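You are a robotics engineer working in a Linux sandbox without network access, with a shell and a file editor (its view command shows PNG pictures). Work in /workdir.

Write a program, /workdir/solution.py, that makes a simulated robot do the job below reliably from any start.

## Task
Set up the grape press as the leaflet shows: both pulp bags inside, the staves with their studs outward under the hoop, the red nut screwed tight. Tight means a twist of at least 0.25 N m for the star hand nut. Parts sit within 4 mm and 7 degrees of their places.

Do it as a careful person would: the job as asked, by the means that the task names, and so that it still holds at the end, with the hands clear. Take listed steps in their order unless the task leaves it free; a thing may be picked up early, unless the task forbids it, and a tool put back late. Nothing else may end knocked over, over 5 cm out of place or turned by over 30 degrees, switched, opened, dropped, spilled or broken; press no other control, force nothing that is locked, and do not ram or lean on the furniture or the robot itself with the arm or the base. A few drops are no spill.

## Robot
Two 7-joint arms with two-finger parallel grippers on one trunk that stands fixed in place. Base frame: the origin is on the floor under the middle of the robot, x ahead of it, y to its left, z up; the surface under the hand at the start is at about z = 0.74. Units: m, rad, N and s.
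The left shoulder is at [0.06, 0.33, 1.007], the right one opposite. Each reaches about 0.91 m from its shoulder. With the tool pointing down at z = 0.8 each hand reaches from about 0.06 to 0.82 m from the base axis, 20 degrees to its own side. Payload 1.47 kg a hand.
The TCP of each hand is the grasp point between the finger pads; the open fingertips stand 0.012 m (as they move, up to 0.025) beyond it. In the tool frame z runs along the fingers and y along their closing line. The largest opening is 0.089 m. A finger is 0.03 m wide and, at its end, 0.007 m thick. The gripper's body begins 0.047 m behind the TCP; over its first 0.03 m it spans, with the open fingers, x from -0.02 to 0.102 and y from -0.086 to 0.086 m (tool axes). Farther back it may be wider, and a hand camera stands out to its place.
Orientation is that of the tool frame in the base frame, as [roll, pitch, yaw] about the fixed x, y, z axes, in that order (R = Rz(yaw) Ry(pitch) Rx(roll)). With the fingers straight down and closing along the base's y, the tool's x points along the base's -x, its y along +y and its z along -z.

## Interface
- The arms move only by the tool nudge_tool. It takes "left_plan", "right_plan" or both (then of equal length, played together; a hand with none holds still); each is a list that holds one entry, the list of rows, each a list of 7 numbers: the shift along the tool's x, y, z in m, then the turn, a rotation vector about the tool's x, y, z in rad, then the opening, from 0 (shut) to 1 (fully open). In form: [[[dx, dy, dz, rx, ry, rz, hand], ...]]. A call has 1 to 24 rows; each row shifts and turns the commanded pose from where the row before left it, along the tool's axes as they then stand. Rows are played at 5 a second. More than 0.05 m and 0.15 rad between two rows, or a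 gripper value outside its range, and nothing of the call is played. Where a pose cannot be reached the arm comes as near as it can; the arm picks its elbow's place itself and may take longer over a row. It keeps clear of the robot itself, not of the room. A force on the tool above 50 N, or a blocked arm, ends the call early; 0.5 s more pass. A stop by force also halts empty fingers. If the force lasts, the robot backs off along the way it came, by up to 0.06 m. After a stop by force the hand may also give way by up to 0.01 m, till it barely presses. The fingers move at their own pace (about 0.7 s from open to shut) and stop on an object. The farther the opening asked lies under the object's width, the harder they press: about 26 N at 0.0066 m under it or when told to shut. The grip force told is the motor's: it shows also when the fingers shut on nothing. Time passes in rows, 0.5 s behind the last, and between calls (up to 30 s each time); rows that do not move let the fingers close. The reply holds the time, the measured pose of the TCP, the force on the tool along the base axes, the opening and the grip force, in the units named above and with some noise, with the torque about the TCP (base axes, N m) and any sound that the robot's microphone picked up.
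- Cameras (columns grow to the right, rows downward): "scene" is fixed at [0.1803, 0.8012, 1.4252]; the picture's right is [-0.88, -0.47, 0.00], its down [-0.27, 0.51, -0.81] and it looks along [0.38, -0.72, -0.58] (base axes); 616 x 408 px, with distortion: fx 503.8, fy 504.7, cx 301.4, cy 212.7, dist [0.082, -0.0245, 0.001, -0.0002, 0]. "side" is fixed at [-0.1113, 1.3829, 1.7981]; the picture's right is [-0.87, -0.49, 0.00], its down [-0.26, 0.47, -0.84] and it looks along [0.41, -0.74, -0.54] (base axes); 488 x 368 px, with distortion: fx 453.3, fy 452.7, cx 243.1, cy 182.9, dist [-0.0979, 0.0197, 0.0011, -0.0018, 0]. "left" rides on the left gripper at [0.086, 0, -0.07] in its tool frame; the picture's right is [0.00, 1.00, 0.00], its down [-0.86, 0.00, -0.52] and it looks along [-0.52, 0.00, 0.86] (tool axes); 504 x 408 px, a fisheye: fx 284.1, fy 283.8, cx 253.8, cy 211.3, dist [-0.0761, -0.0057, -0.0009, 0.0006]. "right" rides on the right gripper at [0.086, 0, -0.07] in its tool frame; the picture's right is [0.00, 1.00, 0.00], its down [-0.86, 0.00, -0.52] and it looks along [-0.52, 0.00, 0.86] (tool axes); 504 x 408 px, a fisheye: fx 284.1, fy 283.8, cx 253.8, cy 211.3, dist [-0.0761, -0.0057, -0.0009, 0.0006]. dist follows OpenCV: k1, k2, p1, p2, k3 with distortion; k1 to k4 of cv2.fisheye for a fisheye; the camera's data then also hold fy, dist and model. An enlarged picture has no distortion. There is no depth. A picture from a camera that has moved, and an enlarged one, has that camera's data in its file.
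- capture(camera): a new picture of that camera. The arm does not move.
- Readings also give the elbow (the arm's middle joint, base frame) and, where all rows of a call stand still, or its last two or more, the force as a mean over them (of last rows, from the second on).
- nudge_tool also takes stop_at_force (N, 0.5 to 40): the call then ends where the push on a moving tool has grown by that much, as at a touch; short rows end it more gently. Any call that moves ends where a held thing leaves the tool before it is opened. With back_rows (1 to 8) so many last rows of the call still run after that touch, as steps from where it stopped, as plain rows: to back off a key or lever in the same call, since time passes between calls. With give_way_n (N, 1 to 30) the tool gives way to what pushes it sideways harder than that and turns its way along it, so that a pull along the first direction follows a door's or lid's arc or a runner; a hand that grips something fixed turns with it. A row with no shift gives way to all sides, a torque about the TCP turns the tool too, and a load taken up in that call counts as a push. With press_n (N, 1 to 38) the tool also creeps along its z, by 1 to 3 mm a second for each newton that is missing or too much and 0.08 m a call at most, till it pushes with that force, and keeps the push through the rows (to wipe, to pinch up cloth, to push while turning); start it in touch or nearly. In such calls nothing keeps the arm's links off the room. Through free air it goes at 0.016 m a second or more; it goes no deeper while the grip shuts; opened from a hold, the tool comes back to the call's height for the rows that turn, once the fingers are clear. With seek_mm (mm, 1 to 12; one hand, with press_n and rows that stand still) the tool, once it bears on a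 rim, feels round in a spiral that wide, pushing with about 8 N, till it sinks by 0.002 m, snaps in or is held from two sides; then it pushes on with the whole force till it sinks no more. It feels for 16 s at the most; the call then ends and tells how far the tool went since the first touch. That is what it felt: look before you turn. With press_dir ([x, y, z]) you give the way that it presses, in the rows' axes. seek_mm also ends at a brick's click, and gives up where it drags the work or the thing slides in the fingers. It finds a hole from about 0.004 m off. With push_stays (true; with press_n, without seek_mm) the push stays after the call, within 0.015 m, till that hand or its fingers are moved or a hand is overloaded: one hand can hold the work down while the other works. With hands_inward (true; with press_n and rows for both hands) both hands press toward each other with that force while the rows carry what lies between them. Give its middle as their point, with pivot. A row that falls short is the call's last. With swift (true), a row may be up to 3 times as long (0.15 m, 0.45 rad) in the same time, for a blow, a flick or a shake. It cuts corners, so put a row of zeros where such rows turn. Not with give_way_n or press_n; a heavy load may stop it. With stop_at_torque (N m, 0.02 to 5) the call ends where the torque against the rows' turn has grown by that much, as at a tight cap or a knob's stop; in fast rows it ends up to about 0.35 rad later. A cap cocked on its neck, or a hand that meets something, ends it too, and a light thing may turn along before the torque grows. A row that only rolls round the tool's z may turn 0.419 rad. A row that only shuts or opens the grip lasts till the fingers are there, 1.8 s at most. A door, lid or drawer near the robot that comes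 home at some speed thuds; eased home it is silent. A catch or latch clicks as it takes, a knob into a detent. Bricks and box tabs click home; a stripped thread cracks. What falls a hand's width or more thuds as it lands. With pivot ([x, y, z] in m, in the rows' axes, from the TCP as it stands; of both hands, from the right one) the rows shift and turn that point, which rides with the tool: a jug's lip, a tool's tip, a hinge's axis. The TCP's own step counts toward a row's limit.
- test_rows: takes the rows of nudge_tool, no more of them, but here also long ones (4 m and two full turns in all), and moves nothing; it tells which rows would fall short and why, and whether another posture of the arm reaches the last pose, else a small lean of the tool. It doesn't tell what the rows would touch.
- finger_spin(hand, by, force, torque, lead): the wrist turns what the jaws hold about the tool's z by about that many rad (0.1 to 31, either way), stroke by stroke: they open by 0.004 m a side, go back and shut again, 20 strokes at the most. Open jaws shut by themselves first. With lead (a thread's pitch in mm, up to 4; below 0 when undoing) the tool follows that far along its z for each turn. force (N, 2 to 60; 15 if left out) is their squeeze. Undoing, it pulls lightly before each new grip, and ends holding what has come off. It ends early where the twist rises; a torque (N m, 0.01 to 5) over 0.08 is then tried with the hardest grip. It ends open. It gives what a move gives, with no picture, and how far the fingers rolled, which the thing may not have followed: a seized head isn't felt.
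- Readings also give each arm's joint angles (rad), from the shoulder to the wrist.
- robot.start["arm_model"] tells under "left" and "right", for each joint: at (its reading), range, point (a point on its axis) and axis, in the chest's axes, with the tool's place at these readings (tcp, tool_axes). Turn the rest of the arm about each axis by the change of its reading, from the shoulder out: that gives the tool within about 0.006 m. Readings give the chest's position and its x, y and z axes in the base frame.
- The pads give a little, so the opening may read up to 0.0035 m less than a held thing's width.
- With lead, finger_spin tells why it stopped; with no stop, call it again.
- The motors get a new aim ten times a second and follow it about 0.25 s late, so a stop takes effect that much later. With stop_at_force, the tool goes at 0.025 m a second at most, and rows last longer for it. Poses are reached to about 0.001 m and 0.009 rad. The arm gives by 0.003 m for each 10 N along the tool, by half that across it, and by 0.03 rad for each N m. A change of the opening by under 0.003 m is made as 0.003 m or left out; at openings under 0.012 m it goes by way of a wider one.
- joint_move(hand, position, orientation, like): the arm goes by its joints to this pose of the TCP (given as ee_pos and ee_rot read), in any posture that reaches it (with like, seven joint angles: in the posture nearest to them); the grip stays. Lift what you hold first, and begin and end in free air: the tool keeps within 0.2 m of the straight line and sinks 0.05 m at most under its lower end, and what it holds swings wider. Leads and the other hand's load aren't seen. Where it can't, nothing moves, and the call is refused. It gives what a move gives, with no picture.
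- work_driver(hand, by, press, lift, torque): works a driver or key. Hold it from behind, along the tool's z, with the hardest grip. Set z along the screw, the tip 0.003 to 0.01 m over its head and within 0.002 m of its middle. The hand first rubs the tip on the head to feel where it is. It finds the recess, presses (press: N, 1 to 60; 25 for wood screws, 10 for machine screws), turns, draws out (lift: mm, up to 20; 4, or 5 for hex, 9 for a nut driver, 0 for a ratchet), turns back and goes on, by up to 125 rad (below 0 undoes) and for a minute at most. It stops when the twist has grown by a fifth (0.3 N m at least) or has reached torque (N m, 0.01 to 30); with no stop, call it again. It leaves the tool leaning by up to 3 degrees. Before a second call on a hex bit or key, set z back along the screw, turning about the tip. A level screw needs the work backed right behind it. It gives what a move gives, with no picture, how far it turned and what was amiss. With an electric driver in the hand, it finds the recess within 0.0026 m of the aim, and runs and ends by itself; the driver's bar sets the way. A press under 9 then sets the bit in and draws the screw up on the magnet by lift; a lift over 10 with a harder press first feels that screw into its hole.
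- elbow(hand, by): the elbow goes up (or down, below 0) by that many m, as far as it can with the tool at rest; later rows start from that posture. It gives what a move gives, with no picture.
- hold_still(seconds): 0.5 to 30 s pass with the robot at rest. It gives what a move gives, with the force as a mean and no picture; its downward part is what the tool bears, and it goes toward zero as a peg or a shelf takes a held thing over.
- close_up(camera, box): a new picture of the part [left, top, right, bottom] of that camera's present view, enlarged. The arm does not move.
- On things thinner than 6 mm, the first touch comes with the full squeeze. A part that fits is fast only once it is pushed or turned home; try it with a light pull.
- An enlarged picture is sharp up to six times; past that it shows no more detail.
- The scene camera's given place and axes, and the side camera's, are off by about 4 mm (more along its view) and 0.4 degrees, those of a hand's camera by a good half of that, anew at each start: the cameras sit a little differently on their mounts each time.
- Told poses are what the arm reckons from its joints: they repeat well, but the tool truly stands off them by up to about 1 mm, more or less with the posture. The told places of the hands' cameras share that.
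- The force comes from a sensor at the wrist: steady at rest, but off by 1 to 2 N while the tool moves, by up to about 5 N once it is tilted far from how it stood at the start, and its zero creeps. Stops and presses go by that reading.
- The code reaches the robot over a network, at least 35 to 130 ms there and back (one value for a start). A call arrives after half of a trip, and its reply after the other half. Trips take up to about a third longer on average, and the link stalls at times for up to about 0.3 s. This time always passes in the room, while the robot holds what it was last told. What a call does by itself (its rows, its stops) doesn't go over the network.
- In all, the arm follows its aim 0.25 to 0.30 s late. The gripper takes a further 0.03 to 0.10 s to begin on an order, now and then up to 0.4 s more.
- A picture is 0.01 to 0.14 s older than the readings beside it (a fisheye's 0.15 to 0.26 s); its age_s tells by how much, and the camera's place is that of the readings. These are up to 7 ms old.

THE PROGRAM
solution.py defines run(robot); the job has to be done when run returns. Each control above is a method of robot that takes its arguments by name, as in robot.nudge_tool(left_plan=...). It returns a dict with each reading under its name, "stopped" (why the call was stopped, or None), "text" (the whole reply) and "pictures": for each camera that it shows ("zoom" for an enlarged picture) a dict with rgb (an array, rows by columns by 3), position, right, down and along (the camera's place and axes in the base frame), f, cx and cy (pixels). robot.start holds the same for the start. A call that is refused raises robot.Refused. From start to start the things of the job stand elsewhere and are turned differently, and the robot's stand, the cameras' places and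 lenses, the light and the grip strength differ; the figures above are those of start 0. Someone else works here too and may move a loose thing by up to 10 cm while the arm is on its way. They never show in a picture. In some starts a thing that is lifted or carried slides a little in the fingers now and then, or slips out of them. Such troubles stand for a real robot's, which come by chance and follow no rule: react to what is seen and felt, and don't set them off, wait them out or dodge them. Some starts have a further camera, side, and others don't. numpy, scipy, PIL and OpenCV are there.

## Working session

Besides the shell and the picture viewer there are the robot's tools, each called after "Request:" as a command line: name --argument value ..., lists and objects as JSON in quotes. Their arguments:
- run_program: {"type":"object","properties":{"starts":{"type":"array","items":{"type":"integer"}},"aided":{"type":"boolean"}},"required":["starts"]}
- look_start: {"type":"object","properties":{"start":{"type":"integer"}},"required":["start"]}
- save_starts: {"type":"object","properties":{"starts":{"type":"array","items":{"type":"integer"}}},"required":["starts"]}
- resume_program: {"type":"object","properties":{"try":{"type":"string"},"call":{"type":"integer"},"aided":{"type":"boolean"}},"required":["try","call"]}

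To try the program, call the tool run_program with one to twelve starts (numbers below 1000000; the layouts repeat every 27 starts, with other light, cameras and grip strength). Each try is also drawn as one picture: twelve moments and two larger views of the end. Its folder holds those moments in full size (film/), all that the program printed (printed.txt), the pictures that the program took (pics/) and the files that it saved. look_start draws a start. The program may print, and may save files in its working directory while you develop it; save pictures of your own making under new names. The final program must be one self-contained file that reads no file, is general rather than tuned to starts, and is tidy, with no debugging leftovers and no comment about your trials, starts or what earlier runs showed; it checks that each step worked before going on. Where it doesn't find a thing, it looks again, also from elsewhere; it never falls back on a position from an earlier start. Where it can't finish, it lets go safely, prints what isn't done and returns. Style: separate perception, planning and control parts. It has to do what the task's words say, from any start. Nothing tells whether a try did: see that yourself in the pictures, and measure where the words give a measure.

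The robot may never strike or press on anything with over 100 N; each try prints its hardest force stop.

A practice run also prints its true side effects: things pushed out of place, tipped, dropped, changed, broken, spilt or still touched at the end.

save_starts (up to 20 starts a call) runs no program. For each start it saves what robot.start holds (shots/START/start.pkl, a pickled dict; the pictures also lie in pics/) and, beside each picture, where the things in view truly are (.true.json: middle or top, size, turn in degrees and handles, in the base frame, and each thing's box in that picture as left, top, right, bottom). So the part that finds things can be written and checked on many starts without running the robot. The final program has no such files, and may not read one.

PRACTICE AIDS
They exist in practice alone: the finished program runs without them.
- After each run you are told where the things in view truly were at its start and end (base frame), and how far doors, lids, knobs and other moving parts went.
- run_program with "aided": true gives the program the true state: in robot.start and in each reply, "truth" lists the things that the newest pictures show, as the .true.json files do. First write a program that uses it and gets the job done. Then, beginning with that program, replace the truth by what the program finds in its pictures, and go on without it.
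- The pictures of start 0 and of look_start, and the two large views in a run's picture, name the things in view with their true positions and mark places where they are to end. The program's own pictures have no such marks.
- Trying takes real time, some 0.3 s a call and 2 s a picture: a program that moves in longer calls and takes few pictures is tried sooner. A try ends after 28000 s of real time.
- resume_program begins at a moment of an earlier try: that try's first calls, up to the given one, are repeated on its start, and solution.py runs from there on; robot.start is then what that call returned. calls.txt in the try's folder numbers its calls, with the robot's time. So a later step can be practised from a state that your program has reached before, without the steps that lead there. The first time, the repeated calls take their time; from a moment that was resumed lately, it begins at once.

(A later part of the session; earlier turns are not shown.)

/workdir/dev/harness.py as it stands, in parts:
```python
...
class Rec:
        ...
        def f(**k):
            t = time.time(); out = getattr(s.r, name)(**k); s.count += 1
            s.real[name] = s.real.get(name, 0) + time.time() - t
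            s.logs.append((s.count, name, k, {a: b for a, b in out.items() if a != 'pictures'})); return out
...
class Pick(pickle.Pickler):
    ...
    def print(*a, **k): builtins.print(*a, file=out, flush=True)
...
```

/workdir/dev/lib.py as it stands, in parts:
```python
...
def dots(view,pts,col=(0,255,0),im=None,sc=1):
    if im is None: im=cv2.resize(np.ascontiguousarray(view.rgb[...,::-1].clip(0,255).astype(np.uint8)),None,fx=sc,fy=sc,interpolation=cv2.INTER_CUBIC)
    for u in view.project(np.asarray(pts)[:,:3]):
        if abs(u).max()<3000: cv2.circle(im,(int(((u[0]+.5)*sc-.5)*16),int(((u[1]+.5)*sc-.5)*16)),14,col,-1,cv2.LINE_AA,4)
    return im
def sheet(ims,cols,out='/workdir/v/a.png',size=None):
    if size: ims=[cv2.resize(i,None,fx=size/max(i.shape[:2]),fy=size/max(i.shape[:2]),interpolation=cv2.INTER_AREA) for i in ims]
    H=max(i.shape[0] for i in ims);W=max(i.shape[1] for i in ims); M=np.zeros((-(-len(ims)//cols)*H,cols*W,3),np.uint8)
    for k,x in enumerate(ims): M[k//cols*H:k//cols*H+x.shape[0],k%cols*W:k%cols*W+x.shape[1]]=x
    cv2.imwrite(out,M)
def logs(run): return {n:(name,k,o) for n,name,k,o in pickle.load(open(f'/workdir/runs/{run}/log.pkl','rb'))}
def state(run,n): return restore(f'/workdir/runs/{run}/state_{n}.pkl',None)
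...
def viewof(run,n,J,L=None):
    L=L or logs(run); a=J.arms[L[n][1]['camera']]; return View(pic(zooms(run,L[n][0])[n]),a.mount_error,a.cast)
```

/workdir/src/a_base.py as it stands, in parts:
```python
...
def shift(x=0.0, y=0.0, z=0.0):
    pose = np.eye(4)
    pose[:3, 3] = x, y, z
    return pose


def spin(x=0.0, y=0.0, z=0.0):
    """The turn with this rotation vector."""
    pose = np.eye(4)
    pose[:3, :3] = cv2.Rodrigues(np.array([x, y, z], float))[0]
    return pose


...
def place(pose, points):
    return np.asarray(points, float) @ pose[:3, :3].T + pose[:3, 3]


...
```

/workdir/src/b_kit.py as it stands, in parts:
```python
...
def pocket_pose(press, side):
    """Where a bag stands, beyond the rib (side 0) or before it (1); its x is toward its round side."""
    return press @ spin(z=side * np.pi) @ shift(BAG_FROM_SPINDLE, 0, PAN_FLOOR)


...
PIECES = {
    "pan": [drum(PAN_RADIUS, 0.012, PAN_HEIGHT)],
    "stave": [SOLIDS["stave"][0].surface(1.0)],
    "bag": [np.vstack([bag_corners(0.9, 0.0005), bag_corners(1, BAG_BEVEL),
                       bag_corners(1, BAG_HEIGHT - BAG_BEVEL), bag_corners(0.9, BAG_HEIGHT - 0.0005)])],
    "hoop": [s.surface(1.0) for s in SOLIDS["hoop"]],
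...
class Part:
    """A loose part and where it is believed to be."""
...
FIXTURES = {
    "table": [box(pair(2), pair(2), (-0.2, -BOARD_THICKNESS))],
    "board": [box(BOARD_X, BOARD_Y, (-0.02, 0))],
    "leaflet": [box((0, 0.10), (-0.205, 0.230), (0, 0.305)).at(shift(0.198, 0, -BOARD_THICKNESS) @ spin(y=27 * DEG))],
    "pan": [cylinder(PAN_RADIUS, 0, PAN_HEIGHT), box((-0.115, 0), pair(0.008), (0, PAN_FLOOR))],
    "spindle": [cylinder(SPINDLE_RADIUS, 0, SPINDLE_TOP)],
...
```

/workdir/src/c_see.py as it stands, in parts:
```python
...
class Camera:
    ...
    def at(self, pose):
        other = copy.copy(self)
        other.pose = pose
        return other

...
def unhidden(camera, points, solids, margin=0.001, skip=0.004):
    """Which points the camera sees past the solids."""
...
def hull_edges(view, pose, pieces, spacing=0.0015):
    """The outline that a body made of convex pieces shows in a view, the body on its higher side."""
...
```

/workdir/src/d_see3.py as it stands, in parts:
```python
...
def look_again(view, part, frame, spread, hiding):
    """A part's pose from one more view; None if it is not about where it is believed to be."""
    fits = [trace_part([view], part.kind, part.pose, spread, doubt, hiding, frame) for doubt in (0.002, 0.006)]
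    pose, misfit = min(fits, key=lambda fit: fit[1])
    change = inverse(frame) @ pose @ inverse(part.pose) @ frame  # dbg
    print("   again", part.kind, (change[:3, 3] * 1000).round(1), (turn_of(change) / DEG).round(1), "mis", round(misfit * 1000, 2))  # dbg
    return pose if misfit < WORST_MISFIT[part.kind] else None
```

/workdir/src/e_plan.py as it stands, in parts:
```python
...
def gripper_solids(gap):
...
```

Request:
run_program --starts '[83,84,89,93,96,100,101,104]'

```text
start 83: the program ran to its end; ended at 130 s after 79 calls; force stops 0; side effects: must bag is still touched; picture: runs/025_start83/film.png
truly, at the start (base frame, m): grape press pan middle [0.645, -0.07, 0.831], turned -90.0 degrees; grape pulp bag middle [0.77, 0.25, 0.779], turned -56.0 degrees; grape pulp bag middle [0.803, -0.012, 0.779], turned -81.0 degrees; press stave middle [0.576, 0.25, 0.799], turned -90.0 degrees; press stave middle [0.576, 0.195, 0.799], turned -90.0 degrees; press stave middle [0.576, 0.14, 0.799], turned -90.0 degrees; press stave middle [0.576, 0.085, 0.799], turned -90.0 degrees; press stave middle [0.631, 0.25, 0.799], turned -90.0 degrees; press stave middle [0.631, 0.195, 0.799], turned -90.0 degrees; press stave middle [0.631, 0.14, 0.799], turned -90.0 degrees; press stave middle [0.631, 0.085, 0.799], turned -90.0 degrees; press stave middle [0.686, 0.25, 0.799], turned -90.0 degrees; press stave middle [0.686, 0.195, 0.799], turned -90.0 degrees; press stave middle [0.686, 0.14, 0.799], turned -90.0 degrees; press stave middle [0.686, 0.085, 0.799], turned -90.0 degrees; press hoop middle [0.62, -0.31, 0.778], turned -90.0 degrees
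truly, at the end (base frame, m): grape press pan middle [0.645, -0.07, 0.831], turned -90.0 degrees; grape pulp bag middle [0.685, -0.071, 0.833], turned -91.0 degrees; grape pulp bag middle [0.803, -0.012, 0.779], turned -81.0 degrees; press stave middle [0.576, 0.25, 0.799], turned -90.0 degrees; press stave middle [0.576, 0.195, 0.799], turned -90.0 degrees; press stave middle [0.576, 0.14, 0.799], turned -90.0 degrees; press stave middle [0.576, 0.085, 0.799], turned -90.0 degrees; press stave middle [0.631, 0.25, 0.799], turned -90.0 degrees; press stave middle [0.631, 0.195, 0.799], turned -90.0 degrees; press stave middle [0.631, 0.14, 0.799], turned -90.0 degrees; press stave middle [0.631, 0.085, 0.799], turned -90.0 degrees; press stave middle [0.686, 0.25, 0.799], turned -90.0 degrees; press stave middle [0.686, 0.195, 0.799], turned -90.0 degrees; press stave middle [0.686, 0.14, 0.799], turned -90.0 degrees; press stave middle [0.686, 0.085, 0.799], turned -90.0 degrees; press hoop middle [0.62, -0.31, 0.778], turned -90.0 degrees
== checkpoint trouble call 75 t 128.7
TROUBLE the pulp bags Trouble('a bag does not go into the pan')

start 84: the program ran to its end; ended at 159 s after 98 calls; force stops 0; side effects: must pan is still touched; must bag is still touched; picture: runs/025_start84/film.png
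truly, at the start (base frame, m): grape press pan middle [0.595, -0.02, 0.831], turned -90.0 degrees; grape pulp bag middle [0.749, 0.306, 0.779], turned -167.0 degrees; grape pulp bag middle [0.708, 0.179, 0.779], turned 14.0 degrees; press stave middle [0.526, 0.3, 0.799], turned -90.0 degrees; press stave middle [0.526, 0.245, 0.799], turned -90.0 degrees; press stave middle [0.526, 0.19, 0.799], turned -90.0 degrees; press stave middle [0.526, 0.135, 0.799], turned -90.0 degrees; press stave middle [0.581, 0.3, 0.799], turned -90.0 degrees; press stave middle [0.581, 0.245, 0.799], turned -90.0 degrees; press stave middle [0.581, 0.19, 0.799], turned -90.0 degrees; press stave middle [0.581, 0.135, 0.799], turned -90.0 degrees; press stave middle [0.636, 0.3, 0.799], turned -90.0 degrees; press stave middle [0.636, 0.245, 0.799], turned -90.0 degrees; press stave middle [0.636, 0.19, 0.799], turned -90.0 degrees; press stave middle [0.636, 0.135, 0.799], turned -90.0 degrees; press hoop middle [0.57, -0.26, 0.778], turned -90.0 degrees
truly, at the end (base frame, m): grape press pan middle [0.595, -0.02, 0.831], turned -90.0 degrees; grape pulp bag middle [0.574, -0.024, 0.843], turned 90.0 degrees; grape pulp bag middle [0.635, -0.02, 0.805], turned -90.0 degrees; press stave middle [0.526, 0.3, 0.799], turned -90.0 degrees; press stave middle [0.526, 0.245, 0.799], turned -90.0 degrees; press stave middle [0.526, 0.19, 0.799], turned -90.0 degrees; press stave middle [0.526, 0.135, 0.799], turned -90.0 degrees; press stave middle [0.581, 0.3, 0.799], turned -90.0 degrees; press stave middle [0.581, 0.245, 0.799], turned -90.0 degrees; press stave middle [0.581, 0.19, 0.799], turned -90.0 degrees; press stave middle [0.581, 0.135, 0.799], turned -90.0 degrees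; press stave middle [0.636, 0.3, 0.799], turned -90.0 degrees; press stave middle [0.636, 0.245, 0.799], turned -90.0 degrees; press stave middle [0.636, 0.19, 0.799], turned -90.0 degrees; press stave middle [0.636, 0.135, 0.799], turned -90.0 degrees; press hoop middle [0.57, -0.26, 0.778], turned -90.0 degrees
== checkpoint trouble call 94 t 157.5
TROUBLE the pulp bags Trouble('a bag does not go into the pan')

start 89: the program ran to its end; ended at 158 s after 91 calls; force stops 0; side effects: must bag is still touched; picture: runs/025_start89/film.png
truly, at the start (base frame, m): grape press pan middle [0.644, -0.159, 0.831], turned -90.0 degrees; grape pulp bag middle [0.849, 0.157, 0.778], turned 120.0 degrees; grape pulp bag middle [0.764, 0.014, 0.779], turned -95.0 degrees; press stave middle [0.575, 0.161, 0.799], turned -90.0 degrees; press stave middle [0.575, 0.106, 0.799], turned -90.0 degrees; press stave middle [0.575, 0.051, 0.799], turned -90.0 degrees; press stave middle [0.575, -0.004, 0.799], turned -90.0 degrees; press stave middle [0.63, 0.161, 0.799], turned -90.0 degrees; press stave middle [0.63, 0.106, 0.799], turned -90.0 degrees; press stave middle [0.63, 0.051, 0.799], turned -90.0 degrees; press stave middle [0.63, -0.004, 0.799], turned -90.0 degrees; press stave middle [0.685, 0.161, 0.799], turned -90.0 degrees; press stave middle [0.685, 0.106, 0.799], turned -90.0 degrees; press stave middle [0.685, 0.051, 0.799], turned -90.0 degrees; press stave middle [0.685, -0.004, 0.799], turned -90.0 degrees; press hoop middle [0.62, -0.399, 0.778], turned -90.0 degrees
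truly, at the end (base frame, m): grape press pan middle [0.644, -0.159, 0.831], turned -90.0 degrees; grape pulp bag middle [0.625, -0.159, 0.823], turned 91.0 degrees; grape pulp bag middle [0.764, 0.014, 0.779], turned -95.0 degrees; press stave middle [0.575, 0.161, 0.799], turned -90.0 degrees; press stave middle [0.575, 0.106, 0.799], turned -90.0 degrees; press stave middle [0.575, 0.051, 0.799], turned -90.0 degrees; press stave middle [0.575, -0.004, 0.799], turned -90.0 degrees; press stave middle [0.63, 0.161, 0.799], turned -90.0 degrees; press stave middle [0.63, 0.106, 0.799], turned -90.0 degrees; press stave middle [0.63, 0.051, 0.799], turned -90.0 degrees; press stave middle [0.63, -0.004, 0.799], turned -90.0 degrees; press stave middle [0.685, 0.161, 0.799], turned -90.0 degrees; press stave middle [0.685, 0.106, 0.799], turned -90.0 degrees; press stave middle [0.685, 0.051, 0.799], turned -90.0 degrees; press stave middle [0.685, -0.004, 0.799], turned -90.0 degrees; press hoop middle [0.62, -0.399, 0.778], turned -90.0 degrees
== checkpoint trouble call 87 t 156.5
TROUBLE the pulp bags Trouble('a bag does not go into the pan')

start 93: the program ran to its end; ended at 91 s after 60 calls; force stops 0; side effects: must bag is still touched; picture: runs/025_start93/film.png
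truly, at the start (base frame, m): grape press pan middle [0.645, 0.03, 0.831], turned -90.0 degrees; grape pulp bag middle [0.808, 0.323, 0.779], turned -177.0 degrees; grape pulp bag middle [0.794, 0.066, 0.779], turned 75.0 degrees; press stave middle [0.576, 0.35, 0.799], turned -90.0 degrees; press stave middle [0.576, 0.295, 0.799], turned -90.0 degrees; press stave middle [0.576, 0.24, 0.799], turned -90.0 degrees; press stave middle [0.576, 0.185, 0.799], turned -90.0 degrees; press stave middle [0.631, 0.35, 0.799], turned -90.0 degrees; press stave middle [0.631, 0.295, 0.799], turned -90.0 degrees; press stave middle [0.631, 0.24, 0.799], turned -90.0 degrees; press stave middle [0.631, 0.185, 0.799], turned -90.0 degrees; press stave middle [0.686, 0.35, 0.799], turned -90.0 degrees; press stave middle [0.686, 0.295, 0.799], turned -90.0 degrees; press stave middle [0.686, 0.24, 0.799], turned -90.0 degrees; press stave middle [0.686, 0.185, 0.799], turned -90.0 degrees; press hoop middle [0.62, -0.21, 0.778], turned -90.0 degrees
truly, at the end (base frame, m): grape press pan middle [0.645, 0.03, 0.831], turned -90.0 degrees; grape pulp bag middle [0.626, 0.031, 0.833], turned 91.0 degrees; grape pulp bag middle [0.794, 0.066, 0.779], turned 75.0 degrees; press stave middle [0.576, 0.35, 0.799], turned -90.0 degrees; press stave middle [0.576, 0.295, 0.799], turned -90.0 degrees; press stave middle [0.576, 0.24, 0.799], turned -90.0 degrees; press stave middle [0.576, 0.185, 0.799], turned -90.0 degrees; press stave middle [0.631, 0.35, 0.799], turned -90.0 degrees; press stave middle [0.631, 0.295, 0.799], turned -90.0 degrees; press stave middle [0.631, 0.24, 0.799], turned -90.0 degrees; press stave middle [0.631, 0.185, 0.799], turned -90.0 degrees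; press stave middle [0.686, 0.35, 0.799], turned -90.0 degrees; press stave middle [0.686, 0.295, 0.799], turned -90.0 degrees; press stave middle [0.686, 0.24, 0.799], turned -90.0 degrees; press stave middle [0.686, 0.185, 0.799], turned -90.0 degrees; press hoop middle [0.62, -0.21, 0.778], turned -90.0 degrees
== checkpoint trouble call 56 t 90.2
TROUBLE the pulp bags Trouble('a bag does not go into the pan')

start 96: the program ran to its end; ended at 134 s after 78 calls; force stops 0; side effects: must bag is still touched; picture: runs/025_start96/film.png
truly, at the start (base frame, m): grape press pan middle [0.641, -0.075, 0.831], turned -90.0 degrees; grape pulp bag middle [0.815, 0.228, 0.779], turned 93.0 degrees; grape pulp bag middle [0.805, 0.069, 0.779], turned 74.0 degrees; press stave middle [0.575, 0.245, 0.799], turned -90.0 degrees; press stave middle [0.574, 0.19, 0.799], turned -90.0 degrees; press stave middle [0.574, 0.135, 0.799], turned -90.0 degrees; press stave middle [0.574, 0.08, 0.799], turned -90.0 degrees; press stave middle [0.63, 0.245, 0.799], turned -90.0 degrees; press stave middle [0.629, 0.19, 0.799], turned -90.0 degrees; press stave middle [0.629, 0.135, 0.799], turned -90.0 degrees; press stave middle [0.629, 0.08, 0.799], turned -90.0 degrees; press stave middle [0.685, 0.245, 0.799], turned -90.0 degrees; press stave middle [0.684, 0.19, 0.799], turned -90.0 degrees; press stave middle [0.684, 0.135, 0.799], turned -90.0 degrees; press stave middle [0.684, 0.08, 0.799], turned -90.0 degrees; press hoop middle [0.614, -0.315, 0.778], turned -90.0 degrees
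truly, at the end (base frame, m): grape press pan middle [0.641, -0.075, 0.831], turned -90.0 degrees; grape pulp bag middle [0.621, -0.074, 0.835], turned 90.0 degrees; grape pulp bag middle [0.805, 0.069, 0.779], turned 74.0 degrees; press stave middle [0.575, 0.245, 0.799], turned -90.0 degrees; press stave middle [0.574, 0.19, 0.799], turned -90.0 degrees; press stave middle [0.574, 0.135, 0.799], turned -90.0 degrees; press stave middle [0.574, 0.08, 0.799], turned -90.0 degrees; press stave middle [0.63, 0.245, 0.799], turned -90.0 degrees; press stave middle [0.629, 0.19, 0.799], turned -90.0 degrees; press stave middle [0.629, 0.135, 0.799], turned -90.0 degrees; press stave middle [0.629, 0.08, 0.799], turned -90.0 degrees; press stave middle [0.685, 0.245, 0.799], turned -90.0 degrees; press stave middle [0.684, 0.19, 0.799], turned -90.0 degrees; press stave middle [0.684, 0.135, 0.799], turned -90.0 degrees; press stave middle [0.684, 0.08, 0.799], turned -90.0 degrees; press hoop middle [0.614, -0.315, 0.778], turned -90.0 degrees
== checkpoint trouble call 74 t 132.6
TROUBLE the pulp bags Trouble('a bag does not go into the pan')

start 100: the program ran to its end; ended at 93 s after 57 calls; force stops 0; side effects: must bag is still touched; picture: runs/025_start100/film.png
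truly, at the start (base frame, m): grape press pan middle [0.595, -0.02, 0.831], turned -90.0 degrees; grape pulp bag middle [0.738, 0.371, 0.779], turned 5.0 degrees; grape pulp bag middle [0.732, 0.145, 0.779], turned -90.0 degrees; press stave middle [0.526, 0.3, 0.799], turned -90.0 degrees; press stave middle [0.526, 0.245, 0.799], turned -90.0 degrees; press stave middle [0.526, 0.19, 0.799], turned -90.0 degrees; press stave middle [0.526, 0.135, 0.799], turned -90.0 degrees; press stave middle [0.581, 0.3, 0.799], turned -90.0 degrees; press stave middle [0.581, 0.245, 0.799], turned -90.0 degrees; press stave middle [0.581, 0.19, 0.799], turned -90.0 degrees; press stave middle [0.581, 0.135, 0.799], turned -90.0 degrees; press stave middle [0.636, 0.3, 0.799], turned -90.0 degrees; press stave middle [0.636, 0.245, 0.799], turned -90.0 degrees; press stave middle [0.636, 0.19, 0.799], turned -90.0 degrees; press stave middle [0.636, 0.135, 0.799], turned -90.0 degrees; press hoop middle [0.57, -0.26, 0.778], turned -90.0 degrees
truly, at the end (base frame, m): grape press pan middle [0.595, -0.02, 0.831], turned -90.0 degrees; grape pulp bag middle [0.738, 0.371, 0.779], turned 5.0 degrees; grape pulp bag middle [0.635, -0.021, 0.831], turned -91.0 degrees; press stave middle [0.526, 0.3, 0.799], turned -90.0 degrees; press stave middle [0.526, 0.245, 0.799], turned -90.0 degrees; press stave middle [0.526, 0.19, 0.799], turned -90.0 degrees; press stave middle [0.526, 0.135, 0.799], turned -90.0 degrees; press stave middle [0.581, 0.3, 0.799], turned -90.0 degrees; press stave middle [0.581, 0.245, 0.799], turned -90.0 degrees; press stave middle [0.581, 0.19, 0.799], turned -90.0 degrees; press stave middle [0.581, 0.135, 0.799], turned -90.0 degrees; press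 stave middle [0.636, 0.3, 0.799], turned -90.0 degrees; press stave middle [0.636, 0.245, 0.799], turned -90.0 degrees; press stave middle [0.636, 0.19, 0.799], turned -90.0 degrees; press stave middle [0.636, 0.135, 0.799], turned -90.0 degrees; press hoop middle [0.57, -0.26, 0.778], turned -90.0 degrees
== checkpoint trouble call 53 t 92.0
TROUBLE the pulp bags Trouble('a bag does not go into the pan')

start 101: the program ran to its end; ended at 213 s after 117 calls; force stops 0; side effects: must bag is still touched; picture: runs/025_start101/film.png
truly, at the start (base frame, m): grape press pan middle [0.641, -0.073, 0.831], turned -89.0 degrees; grape pulp bag middle [0.823, 0.302, 0.779], turned -104.0 degrees; grape pulp bag middle [0.807, 0.046, 0.779], turned -95.0 degrees; press stave middle [0.569, 0.247, 0.799], turned -89.0 degrees; press stave middle [0.57, 0.192, 0.799], turned -89.0 degrees; press stave middle [0.57, 0.137, 0.799], turned -89.0 degrees; press stave middle [0.571, 0.082, 0.799], turned -89.0 degrees; press stave middle [0.624, 0.247, 0.799], turned -89.0 degrees; press stave middle [0.625, 0.192, 0.799], turned -89.0 degrees; press stave middle [0.625, 0.137, 0.799], turned -89.0 degrees; press stave middle [0.626, 0.082, 0.799], turned -89.0 degrees; press stave middle [0.679, 0.248, 0.799], turned -89.0 degrees; press stave middle [0.68, 0.193, 0.799], turned -89.0 degrees; press stave middle [0.68, 0.138, 0.799], turned -89.0 degrees; press stave middle [0.681, 0.083, 0.799], turned -89.0 degrees; press hoop middle [0.62, -0.313, 0.778], turned -89.0 degrees
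truly, at the end (base frame, m): grape press pan middle [0.641, -0.073, 0.831], turned -89.0 degrees; grape pulp bag middle [0.624, -0.073, 0.805], turned 91.0 degrees; grape pulp bag middle [0.681, -0.07, 0.835], turned -90.0 degrees; press stave middle [0.569, 0.247, 0.799], turned -89.0 degrees; press stave middle [0.57, 0.192, 0.799], turned -89.0 degrees; press stave middle [0.57, 0.137, 0.799], turned -89.0 degrees; press stave middle [0.571, 0.082, 0.799], turned -89.0 degrees; press stave middle [0.624, 0.247, 0.799], turned -89.0 degrees; press stave middle [0.625, 0.192, 0.799], turned -89.0 degrees; press stave middle [0.625, 0.137, 0.799], turned -89.0 degrees; press stave middle [0.626, 0.082, 0.799], turned -89.0 degrees; press stave middle [0.679, 0.248, 0.799], turned -89.0 degrees; press stave middle [0.68, 0.193, 0.799], turned -89.0 degrees; press stave middle [0.68, 0.138, 0.799], turned -89.0 degrees; press stave middle [0.681, 0.083, 0.799], turned -89.0 degrees; press hoop middle [0.62, -0.313, 0.778], turned -89.0 degrees
== checkpoint trouble call 113 t 211.4
TROUBLE the pulp bags Trouble('a bag does not go into the pan')

start 104: the program ran to its end; ended at 140 s after 81 calls; force stops 0; side effects: must pan is still touched; must bag is still touched; picture: runs/025_start104/film.png
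truly, at the start (base frame, m): grape press pan middle [0.641, -0.013, 0.831], turned -90.0 degrees; grape pulp bag middle [0.856, 0.325, 0.776], turned 29.0 degrees; grape pulp bag middle [0.754, 0.173, 0.779], turned -122.0 degrees; press stave middle [0.572, 0.307, 0.799], turned -90.0 degrees; press stave middle [0.572, 0.252, 0.799], turned -90.0 degrees; press stave middle [0.572, 0.197, 0.799], turned -90.0 degrees; press stave middle [0.572, 0.142, 0.799], turned -90.0 degrees; press stave middle [0.627, 0.307, 0.799], turned -90.0 degrees; press stave middle [0.627, 0.252, 0.799], turned -90.0 degrees; press stave middle [0.627, 0.197, 0.799], turned -90.0 degrees; press stave middle [0.627, 0.142, 0.799], turned -90.0 degrees; press stave middle [0.682, 0.307, 0.799], turned -90.0 degrees; press stave middle [0.682, 0.252, 0.799], turned -90.0 degrees; press stave middle [0.682, 0.197, 0.799], turned -90.0 degrees; press stave middle [0.682, 0.142, 0.799], turned -90.0 degrees; press hoop middle [0.616, -0.253, 0.778], turned -90.0 degrees
truly, at the end (base frame, m): grape press pan middle [0.641, -0.013, 0.831], turned -90.0 degrees; grape pulp bag middle [0.682, -0.017, 0.846], turned -90.0 degrees; grape pulp bag middle [0.754, 0.173, 0.779], turned -122.0 degrees; press stave middle [0.572, 0.307, 0.799], turned -90.0 degrees; press stave middle [0.572, 0.252, 0.799], turned -90.0 degrees; press stave middle [0.572, 0.197, 0.799], turned -90.0 degrees; press stave middle [0.572, 0.142, 0.799], turned -90.0 degrees; press stave middle [0.627, 0.307, 0.799], turned -90.0 degrees; press stave middle [0.627, 0.252, 0.799], turned -90.0 degrees; press stave middle [0.627, 0.197, 0.799], turned -90.0 degrees; press stave middle [0.627, 0.142, 0.799],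 turned -90.0 degrees; press stave middle [0.682, 0.307, 0.799], turned -90.0 degrees; press stave middle [0.682, 0.252, 0.799], turned -90.0 degrees; press stave middle [0.682, 0.197, 0.799], turned -90.0 degrees; press stave middle [0.682, 0.142, 0.799], turned -90.0 degrees; press hoop middle [0.616, -0.253, 0.778], turned -90.0 degrees
== checkpoint trouble call 77 t 138.8
TROUBLE the pulp bags Trouble('a bag does not go into the pan')
```

```bash
cd /workdir; for s in 93 100 101; do echo == $s; grep -v -e spotted -e calibrated runs/025_start$s/dbg.txt | grep -v -e '^  File' -e '^    ' | cut -c1-170 | head -42; done
```

```text
== 93
== checkpoint finding the press call 23 t 39.6
   elbow 0 -35 -19 1.7999999999999972 [-0.7 -1.5  0.7]
   recognise bag [0.8087 0.3233 0.7508] yaw -87.3 tilt 0.0 mis 0.24
[48s #29] way bag exact left cost 1.2 lean [20, 20]
   again bag [-1.1  0.7  0. ] [-0.  -0.   0.4] mis 0.9
   grip bag 0.0384 27.6 [-1.1 -0.2  0.3]
   again bag [-0.7 -0.  -3. ] [ 0.   2.6 -0. ] mis 0.61
[70s #41]   lowered [0.6 0.1 4.5] [-0.2 -0.3  0. ] [ 0.    0.   -0.01]
   again bag [ 0.  -0.  -0.4] [ 0.   0.1 -0. ] mis 0.75
[80s #48]   lowered [-0.1 -0.2  4.4] [ 0.  -0.6  0. ] [-0.04  0.   -0.01]
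   again bag [-0.8 -0.  -0.2] [ 0.  3. -0.] mis 0.95
[89s #55]   lowered [-0.2 -0.5 15.7] [ 0.4 -0.7  0.3] [ 0.07 -0.02  0.02]
Traceback (most recent call last):
<run_path>.Trouble: a bag does not go into the pan

== checkpoint trouble call 56 t 90.2
TROUBLE the pulp bags Trouble('a bag does not go into the pan')
real 211 {'nudge_tool': 168, 'joint_move': 12, 'hold_still': 5, 'capture': 10, 'close_up': 12, 'elbow': 3}
== 100
== checkpoint finding the press call 24 t 42.2
   elbow 0 -34 -18 1.7999999999999972 [-0.2 -0.6 -0.3]
   recognise bag [0.7328 0.1449 0.7519] yaw -0.1 tilt 0.0 mis 0.22
[51s #30] way bag exact left cost 1.5 lean [20, 20]
   again bag [0.1 0.7 0. ] [0.  0.  2.1] mis 0.81
   grip bag 0.0379 28.2 [-1.8 -0.3  2.2]
   again bag [ 2.5 -0.  -1.8] [ 0. -4. -0.] mis 0.91
[73s #40]   lowered [-0.1  0.1  4.9] [-0.9 -0.3  0.5] [ 0.15 -0.07  0.05]
   again bag [ 1.9 -0.  -0.8] [ 0.  -3.2 -0. ] mis 1.29
[83s #47]   lowered [-0.4  0.2  7.1] [-0.5 -0.3  0.5] [ 0.17 -0.08  0.05]
   again bag [ 0.5 -0.  -0.7] [ 0.  -1.2 -0. ] mis 1.16
[91s #52]   lowered [-0.1  0.5 11.8] [-0.8 -0.4 -1.2] [ 0.16 -0.1   0.04]
Traceback (most recent call last):
<run_path>.Trouble: a bag does not go into the pan

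== checkpoint trouble call 53 t 92.0
TROUBLE the pulp bags Trouble('a bag does not go into the pan')
real 209 {'nudge_tool': 163, 'joint_move': 14, 'hold_still': 4, 'capture': 9, 'close_up': 14, 'elbow': 2}
== 101
== checkpoint finding the press call 24 t 41.9
   elbow 0 -38 -38 2.200000000000003 [ 0.3  0.3 -0.7]
   elbow 0 -33 0 2.0 [ 0.6  0.3 -0.4]
   recognise bag [0.8244 0.3013 0.7525] yaw -14.0 tilt 0.0 mis 0.28
[53s #31] way bag staging left cost 4.1 lean [16, 10]
   again bag [-0.7  1.7  0. ] [-0.   0.   0.1] mis 0.54
   grip bag 0.0448 26.2 [-2.9 -0.1  3.3]
[75s #39] put down [0.0002 0.002  0.0036] [-0.4 -0.4  0.3]
   elbow 0 -38 -6 1.6999999999999886 [ 0.   0.5 -0.1]
   recognise bag [ 0.4692 -0.0142  0.7407] yaw -117.9 tilt 0.0 mis 0.37
[94s #49] way bag exact left cost 1.1 lean [20, 20]
   again bag [ 0.7 -0.8  0. ] [-0.   0.   0.4] mis 0.51
   grip bag 0.0385 28.0 [-0.2 -0.9  0.3]
   again bag [-0.2 -0.   0.4] [ 0.  -0.5 -0. ] mis 0.88
[118s #61]   lowered [ 0.6 -0.2  1. ] [ 0.2 -0.7  0.3] [ 0.09 -0.05  0.02]
   again bag [ 0.3 -0.3  0. ] [ 0.  -0.   0.7] mis 0.72
[121s #65] placed True
   recognise bag [0.8089 0.0454 0.7515] yaw -5.5 tilt 0.0 mis 0.31
[129s #70] way bag staging left cost 7.2 lean [21, 10]
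   again bag [-0.9 -0.4  0. ] [-0.   0.   0.1] mis 0.29
   grip bag 0.0459 27.4 [-1.6 -0.4  4.6]
[151s #78] put down [ 0.0003 -0.0013  0.0059] [-0.2 -0.4 -1.4]
   recognise bag [ 0.4656 -0.0178  0.7404] yaw 61.5 tilt 0.0 mis 0.3
[169s #87] way bag exact left cost 1.1 lean [20, 20]
   again bag [-0.4 -1.3  0. ] [0.  0.  0.1] mis 0.62
   grip bag 0.0381 27.4 [ 0.  -0.7  0.3]
   again bag [ 1.1 -0.  -2.3] [ 0.   0.9 -0. ] mis 1.3
[191s #98]   lowered [ 0.2 -0.2  4.2] [0.3 0.1 0.1] [-0.03  0.04  0.01]
   again bag [ 2.3 -0.  -2.2] [ 0.   1.4 -0. ] mis 1.3
[201s #105]   lowered [-1.4 -0.3 22.4] [ 0.4 -1.3 -0.3] [0.11 0.02 0.02]
   again bag [-1.1 -0.   1.3] [ 0.  0. -0.] mis 1.32
[210s #112]   lowered [-1.8 -0.9 21.6] [ 0.8 -1.3  0.1] [0.09 0.01 0.01]
Traceback (most recent call last):
<run_path>.Trouble: a bag does not go into the pan

== checkpoint trouble call 113 t 211.4
TROUBLE the pulp bags Trouble('a bag does not go into the pan')
real 498 {'nudge_tool': 421, 'joint_move': 12, 'hold_still': 8, 'capture': 15, 'close_up': 26, 'elbow': 8}
```

```bash
cd /workdir/dev; cat t9.py; cat > t12.py <<'E'
from t6 import *
def toolof(o,h): return shift(*o[h+'_ee_pos'])@spin(*Rotation.from_euler('xyz',o[h+'_ee_rot']).as_rotvec())
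for st in (93,100,101,83):
    run=f'025_start{st}'; L=logs(run); print(st,[(n,v[0][:5]) for n,v in L.items() if n>22 and v[0] in('close_up',)])
E
python3 t12.py
```

```text
from t6 import *
def toolof(o,h): return shift(*o[h+'_ee_pos'])@spin(*Rotation.from_euler('xyz',o[h+'_ee_rot']).as_rotvec())
if __name__=='__main__':
  ims=[]
  for run,n0,items in (('016_start73',26,[(38,0)]),('016_start57',25,[(55,0),(83,1)]),('016_start56',26,[(68,1),(110,0)])):
    L=logs(run); J=state(run,n0)
    for n,side in items:
        n=min((k for k in L if L[k][0]=='close_up'),key=lambda k:abs(k-n)); h=L[n][1]['camera']; v=viewof(run,n,J,L)
        o=[L[k][2] for k in L if k<n and h+'_ee_pos' in L[k][2]][-1]; tool=toolof(o,h)
        pose=J.arms[h].bias@pocket_pose(J.press,side)@shift(.014,0,.028); part=Part('bag',pose)
        hid=[s.at(tool) for s in gripper_solids(.039)[:8]]+[s.at(J.press) for s in FIXTURES['spindle']]
        p=look_again(v,part,[.001,.003,.003,.05,.02,.05],hid)
        im=dots(v,place(pose,hull_edges(v,pose,PIECES['bag'])[:,:3]),(0,0,255))
        if p is not None: dots(v,place(p,hull_edges(v,p,PIECES['bag'])[:,:3]),(0,255,0),im)
        ims.append(im)
  sheet(ims,3,size=560)
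93 [(23, 'close'), (27, 'close'), (29, 'close'), (31, 'close'), (37, 'close'), (44, 'close'), (51, 'close')]
100 [(24, 'close'), (28, 'close'), (30, 'close'), (32, 'close'), (37, 'close'), (43, 'close'), (50, 'close')]
101 [(24, 'close'), (28, 'close'), (31, 'close'), (33, 'close'), (46, 'close'), (48, 'close'), (51, 'close'), (57, 'close'), (65, 'close'), (68, 'close'), (70, 'close'), (72, 'close'), (84, 'close'), (86, 'close'), (89, 'close'), (95, 'close'), (101, 'close'), (108, 'close')]
83 [(24, 'close'), (28, 'close'), (30, 'close'), (32, 'close'), (45, 'close'), (47, 'close'), (50, 'close'), (56, 'close'), (63, 'close'), (70, 'close')]
```

```bash
cd /workdir/dev; cat > t12.py <<'E'
from t6 import *
def toolof(o,h): return shift(*o[h+'_ee_pos'])@spin(*Rotation.from_euler('xyz',o[h+'_ee_rot']).as_rotvec())
def last(run): return state(run,max(int(f.split('_')[-1][:-4]) for f in glob.glob(f'../runs/{run}/state_*')))
def toolat(L,n,h): return toolof([L[k][2] for k in L if k<=n and h+'_ee_pos' in L[k][2]][-1],h)
if __name__=='__main__':
  ims=[]
  for st,n,side in ((93,37,1),(100,37,0),(101,57,1),(101,95,0),(83,56,0)):
    run=f'025_start{st}'; L=logs(run); J=last(run); h=L[n][1]['camera']; v=viewof(run,n,J,L); tool=toolat(L,n,h)
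    pose=J.arms[h].bias@pocket_pose(J.press,side)@shift(.014,0,.028); part=Part('bag',pose)
    hid=[s.at(tool) for s in gripper_solids(.038)[:8]]+[s.at(J.press) for s in FIXTURES['spindle']]
    p=look_again(v,part,tool,[0.003, 0, 0.003, 0, 0.04, 0],hid)
    e=place(pose,hull_edges(v,pose,PIECES['bag'])[:,:3]); im=dots(v,e[unhidden(v,e,hid)],(0,0,255))
    if p is not None: dots(v,place(p,hull_edges(v,p,PIECES['bag'])[:,:3]),(0,255,0),im)
    ims.append(im)
  sheet(ims,3,size=600)
E
python3 t12.py
```

```text
   again bag [-1.2 -0.  -5.7] [ 0.   7.9 -0. ] mis 1.19
   again bag [-3.4 -0.   2.5] [ 0.  -0.7  0. ] mis 1.14
   again bag [-0.3 -0.   2. ] [ 0.  -5.5 -0. ] mis 1.56
   again bag [ 1.4 -0.  -3.4] [ 0.   3.5 -0. ] mis 1.44
   again bag [-4.3 -0.   3.9] [0.  3.5 0. ] mis 0.99
```

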